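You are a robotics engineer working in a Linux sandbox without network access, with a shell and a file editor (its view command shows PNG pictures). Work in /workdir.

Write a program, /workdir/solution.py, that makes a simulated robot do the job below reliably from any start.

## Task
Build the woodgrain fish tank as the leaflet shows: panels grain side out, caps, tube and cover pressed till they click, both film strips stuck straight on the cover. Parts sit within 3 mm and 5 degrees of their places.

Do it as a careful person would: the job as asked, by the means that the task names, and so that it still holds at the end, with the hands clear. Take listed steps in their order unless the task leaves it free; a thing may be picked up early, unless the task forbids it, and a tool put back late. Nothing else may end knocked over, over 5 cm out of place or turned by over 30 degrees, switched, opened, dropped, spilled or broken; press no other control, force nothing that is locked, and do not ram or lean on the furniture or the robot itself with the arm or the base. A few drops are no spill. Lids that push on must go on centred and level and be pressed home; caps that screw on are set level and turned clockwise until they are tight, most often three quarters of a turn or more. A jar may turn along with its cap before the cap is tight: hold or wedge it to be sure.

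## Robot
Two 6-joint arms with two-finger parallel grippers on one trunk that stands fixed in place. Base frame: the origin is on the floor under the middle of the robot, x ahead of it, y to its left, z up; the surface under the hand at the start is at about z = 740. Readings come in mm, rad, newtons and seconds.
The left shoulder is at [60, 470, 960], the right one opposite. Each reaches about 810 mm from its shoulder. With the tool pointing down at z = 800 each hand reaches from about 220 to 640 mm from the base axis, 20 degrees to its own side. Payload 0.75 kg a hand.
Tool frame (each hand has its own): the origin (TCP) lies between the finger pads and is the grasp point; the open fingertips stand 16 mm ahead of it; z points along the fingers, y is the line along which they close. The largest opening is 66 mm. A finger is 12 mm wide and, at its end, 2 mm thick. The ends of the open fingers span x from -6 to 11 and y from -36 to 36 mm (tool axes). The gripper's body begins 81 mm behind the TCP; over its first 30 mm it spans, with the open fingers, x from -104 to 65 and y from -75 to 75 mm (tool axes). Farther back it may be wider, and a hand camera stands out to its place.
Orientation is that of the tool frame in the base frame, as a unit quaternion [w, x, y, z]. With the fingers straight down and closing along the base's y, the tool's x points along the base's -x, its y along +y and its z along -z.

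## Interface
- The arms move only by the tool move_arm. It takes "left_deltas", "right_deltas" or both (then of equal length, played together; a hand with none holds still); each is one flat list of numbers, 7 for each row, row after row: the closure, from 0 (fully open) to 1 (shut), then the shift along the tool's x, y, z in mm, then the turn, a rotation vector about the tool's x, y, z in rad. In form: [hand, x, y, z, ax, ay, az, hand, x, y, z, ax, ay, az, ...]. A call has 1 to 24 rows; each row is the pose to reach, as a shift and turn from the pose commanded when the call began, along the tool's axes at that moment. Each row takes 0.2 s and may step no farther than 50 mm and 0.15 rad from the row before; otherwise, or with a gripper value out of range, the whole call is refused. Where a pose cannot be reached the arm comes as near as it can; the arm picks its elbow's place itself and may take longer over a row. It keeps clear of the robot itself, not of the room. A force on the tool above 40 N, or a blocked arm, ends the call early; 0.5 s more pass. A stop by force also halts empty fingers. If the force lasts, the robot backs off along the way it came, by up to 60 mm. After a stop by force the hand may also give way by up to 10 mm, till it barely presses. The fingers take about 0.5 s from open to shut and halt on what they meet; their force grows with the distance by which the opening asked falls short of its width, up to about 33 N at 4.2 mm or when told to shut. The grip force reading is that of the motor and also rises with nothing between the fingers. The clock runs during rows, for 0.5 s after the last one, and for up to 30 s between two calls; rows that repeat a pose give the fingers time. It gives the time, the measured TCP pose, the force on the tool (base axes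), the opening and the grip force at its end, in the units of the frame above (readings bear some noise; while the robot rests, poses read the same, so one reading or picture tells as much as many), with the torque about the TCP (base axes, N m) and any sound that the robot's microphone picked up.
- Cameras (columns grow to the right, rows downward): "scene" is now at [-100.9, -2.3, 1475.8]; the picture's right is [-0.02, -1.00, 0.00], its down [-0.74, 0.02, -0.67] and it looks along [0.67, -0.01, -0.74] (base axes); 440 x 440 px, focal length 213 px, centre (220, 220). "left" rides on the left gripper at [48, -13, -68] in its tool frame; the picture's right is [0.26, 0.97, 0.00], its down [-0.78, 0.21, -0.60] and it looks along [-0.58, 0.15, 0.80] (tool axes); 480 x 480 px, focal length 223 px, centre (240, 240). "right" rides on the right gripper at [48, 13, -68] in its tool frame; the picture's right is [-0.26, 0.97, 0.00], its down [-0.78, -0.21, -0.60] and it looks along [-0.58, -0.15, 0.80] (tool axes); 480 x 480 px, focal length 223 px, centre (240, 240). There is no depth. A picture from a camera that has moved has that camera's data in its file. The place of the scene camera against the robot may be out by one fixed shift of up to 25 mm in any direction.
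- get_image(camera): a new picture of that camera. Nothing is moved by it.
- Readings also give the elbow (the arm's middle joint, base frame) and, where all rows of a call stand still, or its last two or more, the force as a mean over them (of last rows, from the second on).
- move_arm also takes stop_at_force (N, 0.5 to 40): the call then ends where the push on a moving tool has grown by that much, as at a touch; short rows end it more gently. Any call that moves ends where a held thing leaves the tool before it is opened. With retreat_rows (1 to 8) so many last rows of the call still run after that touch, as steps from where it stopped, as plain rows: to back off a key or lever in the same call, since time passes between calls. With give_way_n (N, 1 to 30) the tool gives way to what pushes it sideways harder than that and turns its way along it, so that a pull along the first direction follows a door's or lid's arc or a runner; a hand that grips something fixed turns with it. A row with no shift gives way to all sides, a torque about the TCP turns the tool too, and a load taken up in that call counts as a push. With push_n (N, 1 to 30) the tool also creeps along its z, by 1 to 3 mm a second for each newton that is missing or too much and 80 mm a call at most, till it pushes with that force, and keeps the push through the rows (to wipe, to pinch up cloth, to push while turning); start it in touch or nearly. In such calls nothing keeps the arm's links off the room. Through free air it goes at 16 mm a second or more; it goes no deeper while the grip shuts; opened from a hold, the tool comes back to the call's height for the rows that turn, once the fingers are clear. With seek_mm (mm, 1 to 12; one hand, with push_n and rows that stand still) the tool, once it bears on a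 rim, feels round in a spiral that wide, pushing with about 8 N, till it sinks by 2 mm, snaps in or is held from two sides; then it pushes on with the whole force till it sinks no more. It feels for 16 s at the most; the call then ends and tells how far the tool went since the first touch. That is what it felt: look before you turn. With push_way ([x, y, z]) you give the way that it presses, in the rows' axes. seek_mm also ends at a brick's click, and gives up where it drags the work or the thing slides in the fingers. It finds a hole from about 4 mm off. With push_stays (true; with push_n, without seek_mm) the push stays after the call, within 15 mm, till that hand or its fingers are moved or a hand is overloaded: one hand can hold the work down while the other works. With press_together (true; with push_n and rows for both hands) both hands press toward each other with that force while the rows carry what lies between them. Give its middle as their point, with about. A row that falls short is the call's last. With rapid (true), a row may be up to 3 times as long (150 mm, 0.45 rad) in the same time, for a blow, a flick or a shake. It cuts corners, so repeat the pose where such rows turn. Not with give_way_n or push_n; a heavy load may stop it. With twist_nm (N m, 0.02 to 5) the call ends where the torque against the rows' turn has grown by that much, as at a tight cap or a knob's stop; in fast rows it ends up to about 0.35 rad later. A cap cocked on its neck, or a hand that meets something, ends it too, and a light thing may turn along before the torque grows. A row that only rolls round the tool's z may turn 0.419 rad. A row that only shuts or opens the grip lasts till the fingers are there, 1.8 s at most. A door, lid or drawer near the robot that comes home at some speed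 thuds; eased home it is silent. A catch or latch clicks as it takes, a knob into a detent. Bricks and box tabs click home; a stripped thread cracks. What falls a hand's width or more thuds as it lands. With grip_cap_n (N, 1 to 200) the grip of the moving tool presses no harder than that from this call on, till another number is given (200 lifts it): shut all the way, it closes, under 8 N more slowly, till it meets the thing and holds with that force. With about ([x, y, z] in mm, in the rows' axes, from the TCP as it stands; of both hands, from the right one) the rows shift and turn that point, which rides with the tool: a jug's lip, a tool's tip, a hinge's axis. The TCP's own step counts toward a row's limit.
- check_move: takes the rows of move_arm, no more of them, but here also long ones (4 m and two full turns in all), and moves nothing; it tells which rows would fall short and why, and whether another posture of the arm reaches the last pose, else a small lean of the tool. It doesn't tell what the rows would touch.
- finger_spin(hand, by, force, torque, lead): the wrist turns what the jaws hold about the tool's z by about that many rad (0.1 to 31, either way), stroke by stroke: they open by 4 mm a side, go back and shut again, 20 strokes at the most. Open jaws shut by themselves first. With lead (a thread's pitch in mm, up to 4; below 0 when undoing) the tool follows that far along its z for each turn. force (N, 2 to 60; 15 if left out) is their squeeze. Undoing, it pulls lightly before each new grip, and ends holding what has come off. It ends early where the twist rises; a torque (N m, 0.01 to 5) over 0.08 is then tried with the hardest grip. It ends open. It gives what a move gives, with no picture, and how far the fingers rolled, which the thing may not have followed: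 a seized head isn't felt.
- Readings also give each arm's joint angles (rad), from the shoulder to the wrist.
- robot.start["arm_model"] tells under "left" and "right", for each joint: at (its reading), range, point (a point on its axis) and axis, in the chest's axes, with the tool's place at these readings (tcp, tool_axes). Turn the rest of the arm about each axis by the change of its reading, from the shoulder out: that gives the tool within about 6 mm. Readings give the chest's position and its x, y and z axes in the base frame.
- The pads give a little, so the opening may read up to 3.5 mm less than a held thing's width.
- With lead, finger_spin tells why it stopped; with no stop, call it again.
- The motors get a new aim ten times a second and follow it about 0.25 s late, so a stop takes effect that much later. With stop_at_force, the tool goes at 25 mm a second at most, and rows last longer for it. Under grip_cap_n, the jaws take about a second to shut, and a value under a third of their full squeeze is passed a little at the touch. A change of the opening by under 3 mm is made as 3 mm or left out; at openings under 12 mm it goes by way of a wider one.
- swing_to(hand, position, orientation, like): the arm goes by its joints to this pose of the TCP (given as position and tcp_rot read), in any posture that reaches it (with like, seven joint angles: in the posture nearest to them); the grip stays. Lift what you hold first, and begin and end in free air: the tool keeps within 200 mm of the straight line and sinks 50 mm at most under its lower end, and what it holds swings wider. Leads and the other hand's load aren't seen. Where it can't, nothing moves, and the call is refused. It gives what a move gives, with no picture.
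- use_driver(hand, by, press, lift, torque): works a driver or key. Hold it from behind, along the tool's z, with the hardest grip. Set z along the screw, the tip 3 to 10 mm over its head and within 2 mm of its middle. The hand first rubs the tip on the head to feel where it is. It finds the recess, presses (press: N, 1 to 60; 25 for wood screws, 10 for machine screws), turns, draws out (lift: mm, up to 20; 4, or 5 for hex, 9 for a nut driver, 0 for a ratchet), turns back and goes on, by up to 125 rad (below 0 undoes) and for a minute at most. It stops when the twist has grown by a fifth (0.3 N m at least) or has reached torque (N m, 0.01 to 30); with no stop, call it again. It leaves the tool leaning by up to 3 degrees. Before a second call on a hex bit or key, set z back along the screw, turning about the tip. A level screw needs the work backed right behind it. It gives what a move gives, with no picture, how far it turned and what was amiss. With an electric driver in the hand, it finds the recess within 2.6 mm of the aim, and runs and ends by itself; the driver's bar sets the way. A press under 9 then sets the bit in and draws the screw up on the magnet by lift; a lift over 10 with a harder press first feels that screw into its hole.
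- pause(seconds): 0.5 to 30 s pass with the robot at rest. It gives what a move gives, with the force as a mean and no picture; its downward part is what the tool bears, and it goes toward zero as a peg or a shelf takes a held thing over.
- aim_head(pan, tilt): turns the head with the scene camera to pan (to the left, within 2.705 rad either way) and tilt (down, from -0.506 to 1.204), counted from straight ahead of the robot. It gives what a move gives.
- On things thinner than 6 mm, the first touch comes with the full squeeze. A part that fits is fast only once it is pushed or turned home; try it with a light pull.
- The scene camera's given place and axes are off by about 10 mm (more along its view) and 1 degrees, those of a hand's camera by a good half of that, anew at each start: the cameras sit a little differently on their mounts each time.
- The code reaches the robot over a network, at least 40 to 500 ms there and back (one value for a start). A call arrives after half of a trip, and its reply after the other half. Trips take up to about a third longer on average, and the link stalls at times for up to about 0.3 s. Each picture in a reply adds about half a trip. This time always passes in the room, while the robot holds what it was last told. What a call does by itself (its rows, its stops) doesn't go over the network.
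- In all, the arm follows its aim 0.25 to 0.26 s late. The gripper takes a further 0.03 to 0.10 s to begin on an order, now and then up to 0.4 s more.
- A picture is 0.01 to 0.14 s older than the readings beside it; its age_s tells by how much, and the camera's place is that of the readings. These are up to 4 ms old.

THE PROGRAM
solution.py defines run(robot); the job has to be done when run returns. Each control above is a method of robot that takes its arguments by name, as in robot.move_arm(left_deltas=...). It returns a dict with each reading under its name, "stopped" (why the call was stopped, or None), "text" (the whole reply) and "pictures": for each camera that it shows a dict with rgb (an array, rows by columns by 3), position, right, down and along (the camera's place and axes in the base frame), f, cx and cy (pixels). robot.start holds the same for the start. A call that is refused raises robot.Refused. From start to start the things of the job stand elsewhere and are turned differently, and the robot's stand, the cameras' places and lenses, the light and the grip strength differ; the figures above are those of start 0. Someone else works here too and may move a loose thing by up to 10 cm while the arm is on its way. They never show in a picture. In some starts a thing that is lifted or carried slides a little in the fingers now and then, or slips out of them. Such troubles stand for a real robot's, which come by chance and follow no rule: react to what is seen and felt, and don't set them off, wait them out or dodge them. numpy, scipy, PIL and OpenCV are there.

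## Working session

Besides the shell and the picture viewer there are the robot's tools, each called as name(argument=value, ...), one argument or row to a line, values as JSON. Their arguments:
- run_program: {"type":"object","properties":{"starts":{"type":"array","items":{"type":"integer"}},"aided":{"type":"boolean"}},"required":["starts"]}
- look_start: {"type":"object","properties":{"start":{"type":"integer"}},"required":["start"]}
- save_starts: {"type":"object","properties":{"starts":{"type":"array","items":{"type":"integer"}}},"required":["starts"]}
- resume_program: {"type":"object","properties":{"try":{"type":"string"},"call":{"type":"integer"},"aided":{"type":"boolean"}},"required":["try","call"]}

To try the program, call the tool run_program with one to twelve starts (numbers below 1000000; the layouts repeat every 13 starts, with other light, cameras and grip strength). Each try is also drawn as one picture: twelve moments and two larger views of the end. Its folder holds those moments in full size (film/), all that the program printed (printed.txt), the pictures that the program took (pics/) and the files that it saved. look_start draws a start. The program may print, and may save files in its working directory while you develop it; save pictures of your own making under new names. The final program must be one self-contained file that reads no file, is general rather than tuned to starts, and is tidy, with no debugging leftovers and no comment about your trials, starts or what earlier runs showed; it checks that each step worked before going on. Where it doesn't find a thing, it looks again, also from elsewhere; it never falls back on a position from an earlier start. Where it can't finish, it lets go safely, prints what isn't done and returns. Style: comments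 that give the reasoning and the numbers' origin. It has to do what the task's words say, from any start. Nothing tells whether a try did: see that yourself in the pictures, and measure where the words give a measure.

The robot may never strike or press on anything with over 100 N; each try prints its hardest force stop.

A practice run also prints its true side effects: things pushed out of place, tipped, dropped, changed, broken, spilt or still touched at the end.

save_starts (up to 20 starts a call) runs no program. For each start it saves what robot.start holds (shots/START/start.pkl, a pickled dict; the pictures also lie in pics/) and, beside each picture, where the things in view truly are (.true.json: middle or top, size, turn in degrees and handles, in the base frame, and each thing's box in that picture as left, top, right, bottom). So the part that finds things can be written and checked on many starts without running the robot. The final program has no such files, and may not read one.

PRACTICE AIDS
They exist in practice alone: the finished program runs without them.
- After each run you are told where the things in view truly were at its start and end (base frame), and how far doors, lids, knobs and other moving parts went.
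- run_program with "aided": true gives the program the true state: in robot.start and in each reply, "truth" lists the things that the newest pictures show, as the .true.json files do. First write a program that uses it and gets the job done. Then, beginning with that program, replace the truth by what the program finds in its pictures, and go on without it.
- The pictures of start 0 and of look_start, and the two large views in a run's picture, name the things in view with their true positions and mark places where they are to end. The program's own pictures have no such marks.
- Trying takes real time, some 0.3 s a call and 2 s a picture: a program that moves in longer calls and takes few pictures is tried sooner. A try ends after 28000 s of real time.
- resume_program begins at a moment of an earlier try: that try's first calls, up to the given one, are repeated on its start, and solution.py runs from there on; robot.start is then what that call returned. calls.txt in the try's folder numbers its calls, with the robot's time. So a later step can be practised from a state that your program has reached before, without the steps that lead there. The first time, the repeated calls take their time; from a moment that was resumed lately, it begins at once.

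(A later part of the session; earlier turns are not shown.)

```bash
cd /workdir; cat src/50_find.py src/55_plan.py
```

```text
# ----------------------------------------------------------------------------
# Finding things anew, by colour. This gives a pose to a few millimetres, near
# enough for the edges to take over.
# ----------------------------------------------------------------------------

CAST = 0.4  # how far a camera's colour cast may shift a hue


def likeness(tones, colour, slack=0.0):
    """From 0 to 1. Shade and glare change a surface's brightness by a factor of about 1.6."""
    miss = tones - TONES[colour]
    return np.exp(-0.5 * ((miss[..., 0] / 0.5) ** 2 + (miss[..., 1:] ** 2).sum(-1) / (SPREADS[colour] + slack) ** 2))


def find_board(bench, view):
    """The board is the green rectangle of its size on the table (z = 740 by the task)."""
    cell, height = 5.0, 740 - TABLE
    x, y = np.meshgrid(np.arange(100, 900, cell), np.arange(-750, 750, cell), indexing="ij")
    size = np.rint(2 * BOARD / cell).astype(int)

    def within(values, more):
        return ndimage.uniform_filter(values, size + more) * np.prod(size + more)

    options = []
    for yaw in np.arange(-15, 16, 1.5) * DEG:
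        frame = shift(500, 0, height) @ turn(2, yaw) @ shift(-500)
        tones = tone(view.colours(view.pixels(apply(inv(view.camera.pose) @ frame, np.stack([x, y, 0 * x], -1)))))
        green = likeness(tones, COLOUR["board"], CAST) - likeness(tones, COLOUR["table"], CAST)
        # The rim counts most: the middle is covered with things, and the table shows all round.
        score = 2 * within(green, 0) - 0.8 * within(green, -12) - within(green, 10)
        best = np.unravel_index(score.argmax(), score.shape)
        options.append((score[best], frame @ shift(x[best], y[best])))
    bench.board.put(None, max(options, key=lambda option: option[0])[1], [30, 30, 4, 0.2, 0.2, 2])


class Sight:
    """A view kept for later, pinned to the board, with what the known things should show in it."""

    STEP = 2

    def __init__(self, bench, view):
        self.view = copy.copy(view)
        self.view.camera = next(bench.viewpoints)
        self.view.camera.put(view.camera, np.eye(4), np.zeros(6))
        self.view.camera.hand_to(bench.board)
        self.view.hands = [(piece, inv(view.camera.pose) @ body.pose)
                           for body in bench.solids() if body.hand for piece in body.pieces]
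        self.grid = np.stack(np.meshgrid(*[np.arange(0.0, view.size, self.STEP)] * 2), -1)
        self.predict(bench)
        tones = tone(view.colours(self.grid))
        plain = np.isfinite(self.depth) & np.isin(self.colour, [COLOUR["board"], COLOUR["table"]])
        self.tones = tones - np.median((tones - TONES[self.colour])[plain], 0)

    def predict(self, bench):
        self.depth, self.colour = np.full(self.grid.shape[:2], np.inf), np.zeros(self.grid.shape[:2], int)
        self.draw(self.view.hands)
        for body in bench.solids():
            if not body.hand:
                self.add(body)

    def add(self, body):
        self.draw([(piece, inv(self.view.camera.pose) @ body.pose) for piece in body.pieces])

    def draw(self, placed):
        depth, colour = (a.reshape(self.depth.shape) for a in cast(self.view, placed, self.grid.reshape(-1, 2)))
        self.depth, self.colour = np.minimum(depth, self.depth), np.where(depth < self.depth, colour, self.colour)

    def votes(self, colours):
        """Per pixel: 1 for one of these colours that no known thing accounts for, -0.5 for any other."""
        match = np.max([likeness(self.tones, colour) for colour in colours], 0)
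        known = np.maximum(likeness(self.tones, self.colour), likeness(self.tones, COLOUR["table"]))
        return np.where(match > 0.08, match > 2 * known, -0.5)

    def gather(self, votes, points, radius):
        """The votes for points (in the board's frame) on a thing of that radius. Hidden points
        get none, and a thing that would be under 24 pixels across gets fewer."""
        points = apply(inv(self.view.camera.local), points)
        pixels, depth = self.view.pixels(points), np.maximum(points[..., 2], 1)
        u, v = np.moveaxis(np.clip(np.rint(pixels / self.STEP), 0, len(votes) - 1).astype(int), -1, 0)
        weight = np.minimum(radius * self.view.f / depth / 12, 1) ** 3
        return votes[v, u] * weight * (self.view.inside(pixels) & (self.depth[v, u] > depth - 6))


def settle(part, pose):
    """A large thing that reaches over the board's edge tips till it lies as low as it can."""
    if part.small:
        return pose
    x, y, z = apply(pose, part.skin).T
    levers = np.stack([np.ones_like(x), y - pose[1, 3], pose[0, 3] - x], 1)
    rise, about_x, about_y = linprog([1, 0, 0], -levers, z - ground(x, y), bounds=[span(-TABLE), span(0.15), span(0.15)]).x
    return shift(*pose[:3, 3]) @ twist([0, 0, rise, about_x, about_y, 0]) @ shift(*-pose[:3, 3]) @ pose


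def likely_poses(part, sights):
    """The poses at rest in which the part's surface gathers most votes from all sights:
    for each of the best few places, a list of the ways in which it may lie there."""
    cell = float(np.clip(part.radius / 30, 3, 10))
    x, y = np.meshgrid(np.arange(-190, 430, cell), np.arange(-600, 520, cell), indexing="ij")
    shown = {body: [piece for piece in body.pieces if not piece.glass] for body in part.group}
    colours = {colour for pieces in shown.values() for piece in pieces for colour in piece.colours} - {COLOUR["unknown"]}
    votes = [sight.votes(colours) for sight in sights]
    points = np.vstack([apply(inv(part.pose) @ body.pose, skin(pieces, max(part.radius / 12, 3)))
                        for body, pieces in shown.items()])
    floor = ground(x, y)
    if part.small:
        # Its outline is blurred into what lies round it, so only its core counts.
        floor, points = part.world.floor(x, y), part.middle + 0.65 * (points - part.middle)

    @functools.lru_cache(None)
    def layer(level):
        places = np.stack([x, y, floor + level * cell], -1)
        return sum(sight.gather(vote, places, part.radius) for sight, vote in zip(sights, votes)).astype(np.float32)

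    rim = int(1.5 * part.radius / cell) + 2
    totals = np.zeros((len(part.rests), *np.add(x.shape, 2 * rim)), np.float32)
    for rest, total in zip(part.rests, totals):
        for i, j, level in np.rint(apply(rest, points) / cell).astype(int):
            total[rim - i:rim - i + x.shape[0], rim - j:rim - j + x.shape[1]] += layer(level)
    totals = totals[:, rim:-rim, rim:-rim] / len(points)
    best = totals.max(0)
    for _ in range(4):
        near = np.hypot(x - x.flat[best.argmax()], y - y.flat[best.argmax()]) < 10 + part.radius / 2
        places, scores = np.stack([x[near], y[near], floor[near]], 1), totals[:, near]
        poses = []
        for k in np.argsort(-scores.max(1)):
            pose = shift(*places[scores[k].argmax()]) @ part.rests[k]
            if scores[k].max() > scores.max() - 0.6 and all(np.trace(pose[:3, :3].T @ other[:3, :3]) < 2.6 for other in poses):
                poses.append(pose)
        yield [settle(part, pose) for pose in poses[:9]]
        best[near] = -np.inf


def tally(supports):
    """The share of found edge points among several supports, and their number."""
    shares, counts = np.array([(0, 0), *supports], float).T
    return shares @ counts / max(counts.sum(), 1), counts.sum()


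def try_poses(part, poses, sights):
    """Fits the part's edges from each pose and keeps the best, if the sights bear it out."""
    bench, group, results = part.world, part.group, []
    saved = bench.save()
    part.mark(True)
    sigmas = [3, 3, 0.7, 0.5, 0.5, 20] if part.small else [5, 5, 3, 2.5, 2.5, 4]
    for pose in poses:
        bench.restore(saved)
        part.put(bench.board, pose, sigmas, inv(pose) @ shift(*apply(pose, part.middle)))
        views = sorted((sight.view for sight in sights), key=lambda view: -len(bench.marks(view, group).owner))
        for view in views[:4]:
            bench.fit(view, group)
        # Only edges that fit to half a pixel tell similar poses apart; in doubt, a thing rather stands than lies.
        (close, _), (share, count) = (tally(support for view in views[:4] for support in bench.support(view, group, within).values())
                                      for within in (0.55, 1.2))
        results.append((close + 0.05 * pose[2, 2], share, count, bench.save(), views[4:]))
    _, share, count, fitted, unused = max(results, key=lambda result: result[0])
    part.mark(share > 0.72 and count > 12)
    bench.restore(fitted if part.found else saved)
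    for view in unused if part.found else ():
        bench.fit(view, group)
    return part.found


def find(part, sights):
    """Tries the part where it last was, if that is known, and then wherever its colour shows."""
    board = part.world.board
    if part is part.world.leaflet:
        # It only has to be kept clear of; its colour places it well enough for that.
        part.put(board, next(likely_poses(part, sights))[0], np.zeros(6))
        part.mark(True)
    else:
        last = [] if part.small or np.allclose(part.local, np.eye(4)) else [[inv(board.pose) @ part.pose]]
        any(try_poses(part, poses, sights) for poses in itertools.chain(last, likely_poses(part, sights)))
    for sight, body in itertools.product(sights, part.group if part.found else ()):
        sight.add(body)


# ----------------------------------------------------------------------------
# Planning: clear ways, good viewpoints, and which hand takes a part how.
# ----------------------------------------------------------------------------

class Room:
    """All that stands in a hand's way, as (piece, pose) pairs. A plan once made is checked
    with less `care`, so that a millimetre's correction doesn't overthrow it."""

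    def __init__(self, placed, care=1.0):
        self.care = care
        corners = [apply(T, piece.points) for piece, T in placed]
        self.low, self.high = np.array([c.min(0) for c in corners]), np.array([c.max(0) for c in corners])
        self.planes = [np.c_[piece.normals, piece.offsets] @ inv(T) for piece, T in placed]

    def admits(self, pose, points, margins):
        points = apply(pose, points)
        margins = np.broadcast_to(margins, len(points))
        low, high = points - margins[:, None], points + margins[:, None]
        for k in np.flatnonzero(((self.low < high.max(0)) & (self.high > low.min(0))).all(1)):
            near = ((self.low[k] < high) & (self.high[k] > low)).all(1)
            if ((points[near] @ self.planes[k][:, :3].T + self.planes[k][:, 3]).max(1) < margins[near]).any():
                return False
        return True

    def admits_arm(self, arm, angles, opening, extra=0.0):
        points, margins = arm.cloud(angles, opening)
        return np.isfinite(arm.strain(angles)) and self.admits(arm.pose_at(angles), points, self.care * margins + extra)


def standing(bench, without=None):
    """The pieces of all that no hand carries."""
    return [(piece, pose) for body in bench.solids() if not body.hand and not body.rides_on(without)
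            for pose in [body.pose] for piece in body.pieces]


def carried(bench, arm):
    return [(piece, body.pose) for body in bench.solids() if body.hand is arm.tool for piece in body.pieces]


def clear_path(arm, goal, room):
    """The shortest of a few paths up, over and down, by the joints, that keeps clear; else a detour.

    The margin grows with the distance from the ends, as the arm cuts corners on its way."""
    def lifts(q):
        tucked = np.where([0, 1, 1, 0, 0, 0], PARK, q)
        return [q, q - [0, 0.1, 0, 0, 0, 0], q - [0, 0.25, 0, 0, 0, 0], (q + tucked) / 2, tucked]

    def length(corners):
        return np.linalg.norm(np.diff(corners, axis=0) * [1, 1, 0.6, 0.3, 0.3, 0.2], axis=1).sum()

    def passes(q, margin):
        points, margins = arm.cloud(q, arm.width)
        pose = arm.pose_at(q)
        return room.admits(pose, points, margins + margin) and (
            not arm.held or room.admits(pose @ arm.held.local, arm.held.skin, margin))

    def detours(q):
        options = q + arm.tool.world.random.normal(size=(40, 6)) * 0.25 - [0.1, 0.1, 0, 0, 0, 0]
        return itertools.islice((q for q in options if np.isfinite(arm.strain(q)) and passes(q, 22)), 12)

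    def candidates():
        yield from sorted(([start, a, b, goal] for a in lifts(start) for b in lifts(goal)), key=length)
        yield from ([start, a, lifts(a)[-1], lifts(goal)[-1], goal] for a in detours(start))
        yield from ([start, lifts(start)[-1], lifts(b)[-1], b, goal] for b in detours(goal))

    start = arm.tool.angles
    for corners in candidates():
        fine = np.vstack([np.linspace(a, b, 8) for a, b in zip(corners, corners[1:])])
        places = np.r_[0, np.cumsum(strides(arm.side, fine))]
        ticks = np.linspace(0, places[-1], int(places[-1] / 15) + 2)[1:]
        path = resample(fine, places, ticks)
        margins = np.minimum(0.2 * np.minimum(ticks, places[-1] - ticks), 22)
        if all(passes(path[i], margins[i]) for i in np.argsort(-margins)[:-1]):
            return list(path)
    return None


def uncertainty(part, other, cov):
    """How unsure the part's place on another thing is, in mm, in the worst direction at its ends."""
    ends = apply(part.pose, [part.skin.min(0), part.skin.max(0)])
    gain = part.gain() - other.gain()
    G = np.vstack([gain[:3] + np.cross(gain[3:].T, end).T for end in ends])
    return np.sqrt(np.linalg.eigvalsh(G @ cov @ G.T)[-1] / 2)


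def viewpoints(arm, room, focus, farthest):
    """Joint angles, drawn at random, at which the arm's camera has a point in view."""
    count = 4000
    draw = functools.partial(arm.tool.world.random.uniform, size=count)
    poses = np.tile(np.eye(4), (count, 1, 1))
    poses[:, :3, :3] = Rotation.from_euler("ZYX", np.c_[draw(-3.2, 3.2), draw(2.2, 3.6), draw(-0.7, 0.7)]).as_matrix()
    # The fingers leave the upper half of the picture free.
    spots = unit(np.c_[draw(-0.3, 0.3), draw(-0.6, 0), np.ones(count)]) * draw(130, farthest)[:, None]
    poses[:, :3, 3] = focus - np.einsum("nij,nj->ni", poses[:, :3, :3], apply(arm.camera.local, spots))
    options = arm.solve(poses)
    return list(itertools.islice((q for q in options[arm.strain(options) < 1] if room.admits_arm(arm, q, OPEN, 25)), 30))


def best_viewpoint(arm, room, part, other, lens):
    """Joint angles at which the arm's camera tells most about where the part is on the other thing."""
    bench = part.world

    def doubt_left(angles):
        saved, joints, width = bench.save(), arm.tool.joints, arm.width
        arm.stand(arm.reading_for(angles), OPEN)
        # The picture has to show both, not lean on what is thought to be known of either.
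        for body in (part, bench.plinth):
            body.doubt([3, 3, 2, 0.5, 0.5, 1])
        marks = bench.marks(lens, [body for body in bench.bodies() if body is part or body.rides_on(bench.plinth)])
        H = marks.slopes()[marks.sure] / 1.2
        left = uncertainty(part, other, np.linalg.solve(np.eye(len(bench.cov)) + bench.cov @ (H.T @ H), bench.cov))
        arm.stand(joints, width)
        bench.restore(saved)
        return left

    return min(viewpoints(arm, room, apply(part.pose, part.middle) - 15 * EZ, 300), key=doubt_left, default=None)


def way_out(arm, part, pose, grasp, room):
    """Shifts that take the hand, with or without the part, from a grasp into free air:
    straight up or, for a small part under something, out from under it first."""
    tool = pose @ grasp.pose
    back = -30 * unit(tool[:3, 2] * [1, 1, 0]) + 2 * EZ
    for shifts in [[part.rise * EZ]] + [[back, back + part.rise * EZ]] * int(part.small):
        steps = [shift(*s) for a, b in zip([0 * EZ] + shifts, shifts) for s in np.linspace(a, b, 4)]
        if (all(room.admits_arm(arm, arm.solve(step @ tool), grasp.opening + 2 * room.care) for step in steps)
                and not (part.small and not all(room.admits(step @ pose, part.middle[None], 7) for step in steps[1:]))):
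            return shifts
    return None


class Holds:
    """The ways to hold a part at some poses, with their costs. Reach is worked out for all
    at once; whether there is room for the hand, only for those that come into question."""

    def __init__(self, part, hands, poses, room):
        self.part, self.hands, self.poses, self.room, self.checked = part, hands, poses, room, {}
        self.costs = np.zeros((len(poses), len(hands)))
        for arm in {arm for arm, _ in hands}:
            own = [k for k, hand in enumerate(hands) if hand[0] is arm]
            tools = np.array(poses)[:, None] @ np.array([hands[k][1].pose for k in own])
            self.costs[:, own] = np.maximum(*(arm.strain(arm.solve(shift(z=z) @ tools)) for z in (0, part.rise)))
        self.costs += [grasp.penalty / 2 for _, grasp in hands]

    def has_room(self, i, k):
        arm, grasp = self.hands[k]
        key = arm, (self.poses[i] @ grasp.pose).round(2).tobytes()
        if key not in self.checked:
            self.checked[key] = way_out(arm, self.part, self.poses[i], grasp, self.room) is not None
        if not self.checked[key]:
            self.costs[i, k] = np.inf
        return self.checked[key]


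# One hand's carrying of a part to a pose.
Leg = collections.namedtuple("Leg", "cost arm grasp start goal")


def legs(starts, goals):
    """The possible legs between two sets of holds, the cheapest first."""
    unused = np.zeros(len(starts.hands))
    while True:
        costs = starts.costs.min(0) + goals.costs.min(0) + unused
        k = costs.argmin()
        i, j = starts.costs[:, k].argmin(), goals.costs[:, k].argmin()
        if np.isinf(costs[k]):
            return
        if starts.has_room(i, k) and goals.has_room(j, k):
            unused[k] = np.inf
            yield Leg(costs[k], *starts.hands[k], starts.poses[i], goals.poses[j])


def free_spots(part, room):
    """Places on the board, with room round them, where a part can be set down to be gripped anew."""
    bench = part.world
    if part in bench.panels or part is bench.tube:
        return  # they would fall over or roll
    for x, y in itertools.product(range(-120, 121, 40), range(-360, 361, 40)):
        spot = bench.board.pose @ shift(x, y)
        if not part.small:
            poses = [spot @ pose for pose in turned(np.eye(4), 0, 360, 30)]
            yield from ([pose] for pose in poses if room.admits(pose @ shift(z=9), part.skin, 8))
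        elif abs(y) < 210 and room.admits(spot, [[0, 0, 23]], 22):
            if part.hand or part.pose[2, 2] < 0.5:
                yield from ([spot @ rest] for rest in part.rests[1:])
            yield [spot @ pose for pose in turned(np.eye(4), 0, 360, 15)]


def meeting_spots(part):
    """Poses in the air between the arms at which one hand may pass a part to the other."""
    if part in part.world.panels or part is part.world.tube:
        for y, yaw, roll in itertools.product((-80, 80), range(0, 360, 30), (0, -45, 45)):
            yield [shift(380, y, 950) @ turn(2, yaw * DEG) @ turn(1, roll * DEG)]


def hands_pass(first, second, rise):
    """Whether the taking hand can come in beside the giving one, and that one then draw back."""
    def angles(leg, back):
        return leg.arm.solve(first.goal @ leg.grasp.pose @ shift(z=-back))

    return np.isfinite(first.arm.strain(angles(first, rise))) and all(
        Room(first.arm.pieces(angles(first, a), first.grasp.opening)).admits_arm(second.arm, angles(second, b), 40, 20)
        for a, b in ((0, 0), (0, rise), (rise, 0)))


def plan_route(part, goals, arms, regrip):
    """The best single leg from where the part is to one of the goals; with `regrip`, the best two."""
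    room = Room(standing(part.world, part), 0.3 if part.hand else 1)
    any_hand = [(arm, grasp) for arm in arms for grasp in part.grasps]
    first_hand = [(arm, arm.grasp._replace(pose=inv(part.local))) for arm in arms if arm.held is part] or any_hand
    here = Holds(part, first_hand, [part.pose], room)
    if part.hand:
        here.costs[:], here.has_room = 0, lambda i, k: True
    if not regrip:
        return list(itertools.islice(legs(here, Holds(part, first_hand, goals, room)), 1))

    there, routes = Holds(part, any_hand, goals, room), []
    for spots, meeting in ((free_spots(part, room), False), (meeting_spots(part), True)):
        for spot in spots:
            tries = 6 if meeting else 1
            seconds = list(itertools.islice(legs(Holds(part, any_hand, spot[:1], room), there), tries))
            firsts = itertools.islice(legs(here, Holds(part, first_hand, spot, room)), tries) if seconds else []
            routes += [[a, b] for a in firsts for b in seconds
                       if not meeting or (a.arm is not b.arm and hands_pass(a, b, part.rise))]
    return min(routes, key=lambda route: route[0].cost + route[1].cost, default=None)
```

```bash
cd /workdir; cat src/25_parts.py src/40_arm.py
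```

```text
# A thing's frame: the origin under its middle, x away from the robot and y to the
# left when it stands as in the leaflet. Outer sizes are the kit's and the task's;
# the details were measured in close pictures.

def finger_shape(sign):
    """A finger, from its gripping face. The pad can't be seen, and the root only hides things."""
    blade = [(x, y, 13.5) for x in (-0.4, 9.9) for y in (0.1, 0.4)]
    blade += [(-22, 5.9, -48.1), (-22, 25, -48.1), (19.5, 6.2, -36.1), (19.5, 23.3, -36.1)]
    root = [(x, y, z) for x, z in ((19, -34), (26, -42), (28, -50), (25, -58), (-23, -45), (-25, -90), (18, -90))
            for y in (4.5, 24.5 if z > -40 else 29)]
    return [Piece(np.array(blade) * [1, sign, 1], "dark side"),
            box(span(6), (0, 2 * sign), (0, 16), "unknown", glass=True),
            Piece(np.array(root) * [1, sign, 1], "unknown", edges=False)]


def palm_shape(side):
    """The fingers' rail, the motor, the block on the back, the camera and the wrist."""
    blocks = (((-30, 29), span(75), (-118, -81)), ((-27, 30), span(20), (-165, -118)),
              ((-104, -27), span(42), (-152, -100)), ((38, 65), span(12, -14 * SIDE[side]), (-88, -63)))
    return [box(*block, "unknown", edges=False) for block in blocks] + [
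        lathe([(38, -235), (38, -160)], "unknown", sides=8, edges=False)]


def forearm_shape():
    """From the wrist back to the elbow."""
    return [lathe([(42, -FOREARM), (42, 0)], "unknown", sides=8, edges=False)]


BOARD = np.array([170.0, 430.0])  # half sizes of the green board
TABLE = -9.0  # the table's top, from the board's


def board_shape():
    return [box(span(BOARD[0]), span(BOARD[1]), (TABLE, 0), lit("board", "table"), creases=True)]


def table_shape():
    """The table, as far as it matters round the board."""
    return [box((-190, 430), (-600, 520), (-50, TABLE), "table", edges=False)]


def platform_shape():
    """What the arms stand on, in the base frame; check_move refuses poses up to x = 182 and z = 836."""
    return [box((-300, 195), span(700), (600, 850), "unknown", glass=True)]


def leaflet_shape():
    """It leans on its stand like a tent."""
    return [Piece([(x, y, z) for x, z in ((-96, 0), (0, 265), (96, 0)) for y in span(210)], "print", edges=False)]


RACK_SLOTS = (-57, -19, 19, 57)


def rack_shape():
    return [box(span(72), span(50), (0, 8), "wood", edges=False)] + [
        box(span(2.5, x + side), span(50), (8, 18), "wood", edges=False) for x in RACK_SLOTS for side in (-5, 5)]


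def block_shape():
    return [box(span(40), span(60), (0, 23.5), "unknown", edges=False)]


def rest_shape():
    return [box(span(18), span(50), (0, 8), "wood", edges=False)] + [
        box(span(4, x), span(4, y), (8, 25), "wood", edges=False) for x in (-13, 13) for y in (-44, 44)]


FOLD, TAB = 66.0, 22.0  # where a film strip's end bends, and its length from there


def strip_shape(bend):
    """Its grained face. The ends are bent up by so many degrees; on the block they droop."""
    end = apply(shift(y=FOLD) @ turn(0, bend * DEG), list(itertools.product(span(13.5), (0, TAB), (0.2, 0.5))))
    return [box(span(13.5), span(FOLD), (0.2, 0.5), "grain"), Piece(end, "grain"), Piece(end * [1, -1, 1], "grain")]


def panel_shape(length):
    """The grain faces -x."""
    def paint(normal):
        return "pale" if normal[2] > 0.5 else "grain side" if normal[0] < -0.5 else "pale side"
    return [box(span(2), span(length / 2), (0, 40), paint, creases=True)]


POSTS = [(67.5 * sx, 107.5 * sy) for sx in (1, -1) for sy in (1, -1)]
FLOOR, POST_TOP = 8.0, 48.0


def plinth_shape():
    """A floor and four posts, each with a peg and with two grooves, 6 mm wide and deep."""
    pieces = [box(span(75), span(115), (0, FLOOR), BLACK, 1.0)]
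    for x, y in POSTS:
        for xs, ys in ((span(6), span(6)), ((-6, -3), (-12, 6)), ((3, 6), (-12, 6)),
                       ((-12, 6), (-6, -3)), ((-12, 6), (3, 6))):
            pieces.append(box(x + np.sign(x) * np.array(xs), y + np.sign(y) * np.array(ys),
                              (FLOOR - 1, POST_TOP), BLACK, 1.0))
        pieces.append(lathe([(2.9, 47), (2.9, 55), (2, 56)], BLACK, shift(x, y), 12))
    return pieces


def tank_shape():
    """Only the black rim shows reliably; the glass is there to be kept clear of."""
    walls = [wall for s in (-1, 1) for wall in (((s * 60, s * 57), span(100)), (span(60), (s * 100, s * 97)))]
    return ([box(*wall, (110, 120), "dark side") for wall in walls]
            + [box(*wall, (0, 110), "unknown", glass=True) for wall in walls])


HANDLE, PADS, LAMP = -30.0, 30.0, 35.0  # their places behind the hood's middle


def hood_shape():
    """Lip, plate, handle and reflector; at each end a pad for the cover, a socket and a clip."""
    pieces = [box(span(56), span(96), (0, 5), "dark side", edges=False),
              box(span(62), span(102), (4.2, 9), BLACK, 1.2),
              box(span(5.8, HANDLE), span(21.8), (8, 26.7), BLACK, 1.0),
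              box(span(16, PADS), span(66), (8, 9.3), "silver")]
    for s in (-1, 1):
        pieces += [box(span(24, PADS), (s * 69, s * 92), (9, 13), "dark", edges=False),
                   box(span(11, LAMP), (s * 69, s * 78), (12, 31), lit("white", "unknown"), 0.5)]
        pieces += [box(span(2.5, LAMP + x), span(3, s * 58), (8, 25), "unknown", edges=False) for x in span(10.5)]
    return pieces


def cover_shape():
    outline = ((28, 0), (28, 30), (-6, 30), (-28, 8), (-28, 0))
    return [Piece([(x, y, z) for x, z in outline for y in span(95)], BLACK, creases=True)]


def tube_shape():
    """Its origin is the middle of its axis."""
    return [lathe([(radius, first), (radius, last)], paint, turn(0, np.pi / 2), 24)
            for radius, first, last, paint in ((7.75, -58, 58, "white"), (8, 58, 68, "unknown"), (8, -68, -58, "unknown"))]


def cap_shape():
    dome = [(7.6 * np.cos(a), 12 + 7.2 * np.sin(a)) for a in np.array([0, 20, 40, 60, 80]) * DEG]
    return [lathe([(7.1, 0), (7.6, 0.5), *dome], "gold")]


# ----------------------------------------------------------------------------
# Moving the arms. Paths are lists of true joint angles; the errors of the
# readings and the joints' friction are added on the way to the command.
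# ----------------------------------------------------------------------------

class Trouble(Exception):
    """A step went wrong in a way that a new look and a new plan may mend."""


def require(condition, complaint):
    if not condition:
        raise Trouble(complaint)


class Friction:
    """A joint stops short of its command by a bias (its load) plus half its dead band,
    signed by the way it came. A filter per joint learns both as the arm moves."""

    # Command less reading, in rad, for a stretched arm; the shoulder's shrinks with its load.
    TYPICAL = np.array([[0, 2.5], [-25, 21], [-5, 4], [0, 2], [-2.5, 2], [0, 2]]) * 1e-3
    SCATTER = 0.0025

    def __init__(self):
        self.state = self.TYPICAL.copy()
        self.drift = np.array([np.diag([0.002, 0.08 * half]) ** 2 for half in self.TYPICAL[:, 1]])
        self.cov = 9 * self.drift

    @staticmethod
    def load(q):
        lever = UPPER_ARM[2] * np.sin(q[1]) + UPPER_ARM[0] * np.cos(q[1]) + FOREARM * np.sin(q[1] + q[2])
        return np.array([1, 0.25 + lever / 700, 1, 1, 1, 1])

    def lag(self, q, way=0):
        return (self.state[:, 0] + way * self.state[:, 1]) * self.load(q)

    def learn(self, q, lag, way, travel):
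        self.cov += self.drift * min(travel + 0.03, 1.0)
        for j in np.flatnonzero(way):
            h = np.array([1, way[j]]) * self.load(q)[j]
            gain = self.cov[j] @ h / (h @ self.cov[j] @ h + self.SCATTER ** 2)
            self.state[j] += gain * (lag[j] - h @ self.state[j])
            self.cov[j] -= np.outer(gain, h @ self.cov[j])


OPEN, ROW_TIME = 66.0, 0.2
# The joints' ranges less a margin, cut short where the elbow or the wrist would come straight.
LIMITS = np.array([[-1.0, 2.0], [-1.0, 1.2], [0.45, 2.7], [-2.9, 2.9], [0.25, 2.12], [-2.97, 2.97]])
STIFFNESS = np.array([100, 350, 350, 60, 115, 30])  # N m / rad: read torque against command less reading
PARK = np.array([-0.35, -0.3, 1.9, 0, 1.54, 0])  # high up at the side, out of the scene camera's way


@functools.lru_cache(None)
def hand_points(side, opening):
    """Points all over a hand, and the room that each needs: none at the fingertips, 6 mm at the palm."""
    fingers = [skin(finger_shape(sign)[:2], 4) + [0, sign * opening / 2, 0] for sign in (1, -1)]
    roots = [skin(finger_shape(sign)[2:], 10) + [0, sign * opening / 2, 0] for sign in (1, -1)]
    points = np.vstack([*fingers, *roots, skin(palm_shape(side), 13)])
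    return points, np.minimum(0.08 * (16 - points[:, 2]), 6)


class Arm:
    def __init__(self, world, side):
        self.side, self.tool, self.friction = side, Tool(world, side), Friction()
        # The mount as the task gives it: 15 degrees round the tool, leaning in by 36.7 degrees.
        mount = turn(2, -15 * DEG * SIDE[side]) @ shift(49.2, 0, -68) @ turn(1, -36.7 * DEG) @ turn(2, 90 * DEG)
        self.camera = Node(world, side, self.tool, mount)
        self.camera.doubt([4, 4, 5, 0.5, 0.5, 0.5])
        self.fingers = [Fixture(world, "finger", self.tool, pieces=finger_shape(sign)) for sign in (1, -1)]
        self.limbs = [*self.fingers, Fixture(world, "palm", self.tool, pieces=palm_shape(side)),
                      Fixture(world, "forearm", self.tool, pieces=forearm_shape())]
        self.aim, self.opening, self.width, self.force = None, OPEN, OPEN, np.zeros(3)
        self.held = self.grasp = None

    def limb_frames(self, angles, opening):
        forearm = shift(z=-HAND) @ turn(2, SIDE[self.side] * angles[5]) @ turn(1, -angles[4])
        return [shift(y=opening / 2), shift(y=-opening / 2), np.eye(4), forearm]

    def stand(self, joints, width):
        self.tool.moved_to(joints)
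        self.width = width
        for limb, frame in zip(self.limbs, self.limb_frames(joints, width)):
            limb.local = frame

    def read(self, reply):
        self.stand(read_joints(self.side, reply), reply[self.side + "_width"])
        self.force = np.array(reply[self.side + "_force"])

    def feels(self, grasp):
        """Whether the shut fingers stand at the grasp's width; the pads give by up to 3.5 mm."""
        return max(grasp.width - 4.5, 0.3) < self.width < grasp.width + 2.5

    def pieces(self, angles, opening):
        pose = self.pose_at(angles)
        return [(piece, pose @ frame) for limb, frame in zip(self.limbs, self.limb_frames(angles, opening))
                for piece in limb.pieces]

    def cloud(self, angles, opening):
        """The hand and forearm as points with margins, in the tool's frame."""
        points, margins = hand_points(self.side, round(opening))
        bone = apply(self.limb_frames(angles, opening)[3], np.outer(np.linspace(0, -FOREARM, 8), EZ))
        return np.vstack([points, bone]), np.r_[margins, np.full(len(bone), 50)]

    def strain(self, angles):
        """Grows as a joint nears its limit, and is infinite beyond."""
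        readings = angles - self.tool.local[:6]
        room = np.minimum(readings - LIMITS[:, 0], LIMITS[:, 1] - readings)
        return np.where((room > 0).all(-1), 2 * np.exp(-room / 0.12).sum(-1), np.inf)

    def solve(self, pose):
        return inverse(self.side, inv(self.tool.origin) @ pose)

    def pose_at(self, angles):
        return self.tool.origin @ forward(self.side, angles)

    def line(self, *goals, steps=0):
        """The path of straight moves through these poses, each in so many steps or as many as it needs."""
        poses = []
        for start, goal in zip((self.tool.pose, *goals), goals):
            way = untwist(inv(start) @ goal)
            count = steps or int(max(np.linalg.norm(way[:3]) / 8, np.linalg.norm(way[3:]) / 0.08)) + 1
            poses += [start @ twist(way * (i + 1) / count) for i in range(count)]
        return list(self.solve(np.array(poses)))

    def reading_for(self, angles):
        return angles - self.tool.basis(angles - self.tool.local[:6]) @ self.tool.local

    def pushing(self, pose, force):
        """The command that bends the joints' springs so far that the hand, held at the pose, exerts the force."""
        q = self.reading_for(self.solve(pose))
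        torques = force @ jacobian(self.side, q, apply(forward(self.side, q), TIP))[:3] / 1000
        return q + self.friction.lag(q, np.clip(torques / 0.2, -1, 1)) + torques / STIFFNESS

    def rows(self, commands):
        origin = inv(forward(self.side, self.aim))
        return [float(value) for q in commands
                for value in (1 - self.opening / OPEN, *untwist(origin @ forward(self.side, q)))]


def strides(side, path):
    """The length of each step of a path. A radian of the hand's turn, or of any joint's,
    counts as 340 mm, as the limits for a row (50 mm, 0.15 rad) have it."""
    poses = [forward(side, q) for q in path]
    steps = np.array([untwist(inv(a) @ b) for a, b in zip(poses, poses[1:])])
    turns = np.maximum(np.linalg.norm(steps[:, 3:], axis=1), np.abs(np.diff(path, axis=0)).max(1))
    return np.maximum(np.linalg.norm(steps[:, :3], axis=1), 340 * turns) + 1e-6


def resample(path, places, ticks):
    return np.stack([np.interp(ticks, places, column) for column in path.T], 1)


class Rig:
    """The robot's two arms."""

    def __init__(self, robot, world):
        self.robot, self.clicks = robot, 0
        self.arms = self.left, self.right = [Arm(world, side) for side in SIDE]
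        self.take(robot.start)

    def other(self, arm):
        return self.right if arm is self.left else self.left

    def take(self, reply):
        for arm in self.arms:
            arm.read(reply)
        self.clicks += bool(re.search("heard:.*(snap|click)", reply["text"]))
        return reply

    def swing(self, arm, angles):
        """The one move to an absolute pose; after it the commanded pose is known."""
        pose = forward(arm.side, angles)
        self.take(self.robot.swing_to(hand=arm.side, position=pose[:3, 3].tolist(),
                                      orientation=np.roll(Rotation.from_matrix(pose[:3, :3]).as_quat(), 1).tolist(),
                                      like=np.insert(angles, 2, 0).tolist()))
        arm.aim = angles

    def command(self, tracks, **options):
        """Plays equally long lists of commanded joint angles, with rows put in where a step
        is too long for one. Tells whether they ran to their end."""
        tracks = {arm: np.array([arm.aim, *track]) for arm, track in tracks.items()}
        splits = np.max([strides(arm.side, track) for arm, track in tracks.items()], 0) // 47 + 1
        ticks = np.concatenate([i + np.arange(1, n + 1) / n for i, n in enumerate(splits)])
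        for first in range(0, len(ticks), 24):
            batch = {arm: resample(track, np.arange(len(track)), ticks[first:first + 24]) for arm, track in tracks.items()}
            rows = {arm.side + "_deltas": arm.rows(track) for arm, track in batch.items()}
            reply = self.take(self.robot.move_arm(**rows, **options))
            cut_short = reply["stopped"] or "out of reach" in reply["text"]
            for arm, track in batch.items():
                arm.aim = arm.tool.joints if cut_short else track[-1]
            if cut_short:
                return False
        return True

    def follow(self, paths, speed=210.0, free=True, **options):
        """Moves arms along their paths, point by point together (mm/s). `free` says that they touch nothing.

        The last command is held for two rows while the joints catch up, and then put in the
        middle of the dead band, where they stay put instead of creeping on."""
        paths = {arm: np.array([arm.tool.angles, *path]) for arm, path in paths.items()}
        places = np.r_[0, np.cumsum(np.max([strides(arm.side, path) for arm, path in paths.items()], 0))]
        count = int(places[-1] / (ROW_TIME * speed)) + 1
        tracks, wanted = {}, {}
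        for arm, path in paths.items():
            angles = resample(path, places, np.linspace(0, places[-1], count + 1))
            wanted[arm] = np.array([arm.reading_for(q) for q in angles])
            ways = np.clip(np.diff(wanted[arm], axis=0) * count / 0.001, -1, 1)
            track = [q + arm.friction.lag(q, way) for q, way in zip(wanted[arm][1:], ways)]
            tracks[arm] = track + [track[-1]] * 2 + [wanted[arm][-1] + arm.friction.lag(wanted[arm][-1])]
        done = self.command(tracks, **options)
        if done and free:
            for arm, q in wanted.items():
                way = np.sign(q[-1] - q[-2]) * (np.abs(q[-1] - q[-2]) * count > Friction.SCATTER)
                arm.friction.learn(q[-1], tracks[arm][-2] - arm.tool.joints, way, np.abs(q[-1] - q[0]).max())
        return done

    def grip(self, openings, **options):
        if any(arm.opening != opening for arm, opening in openings.items()):
            for arm, opening in openings.items():
                arm.opening = opening
            self.command({arm: [arm.aim] * 4 for arm in openings}, **options)
```

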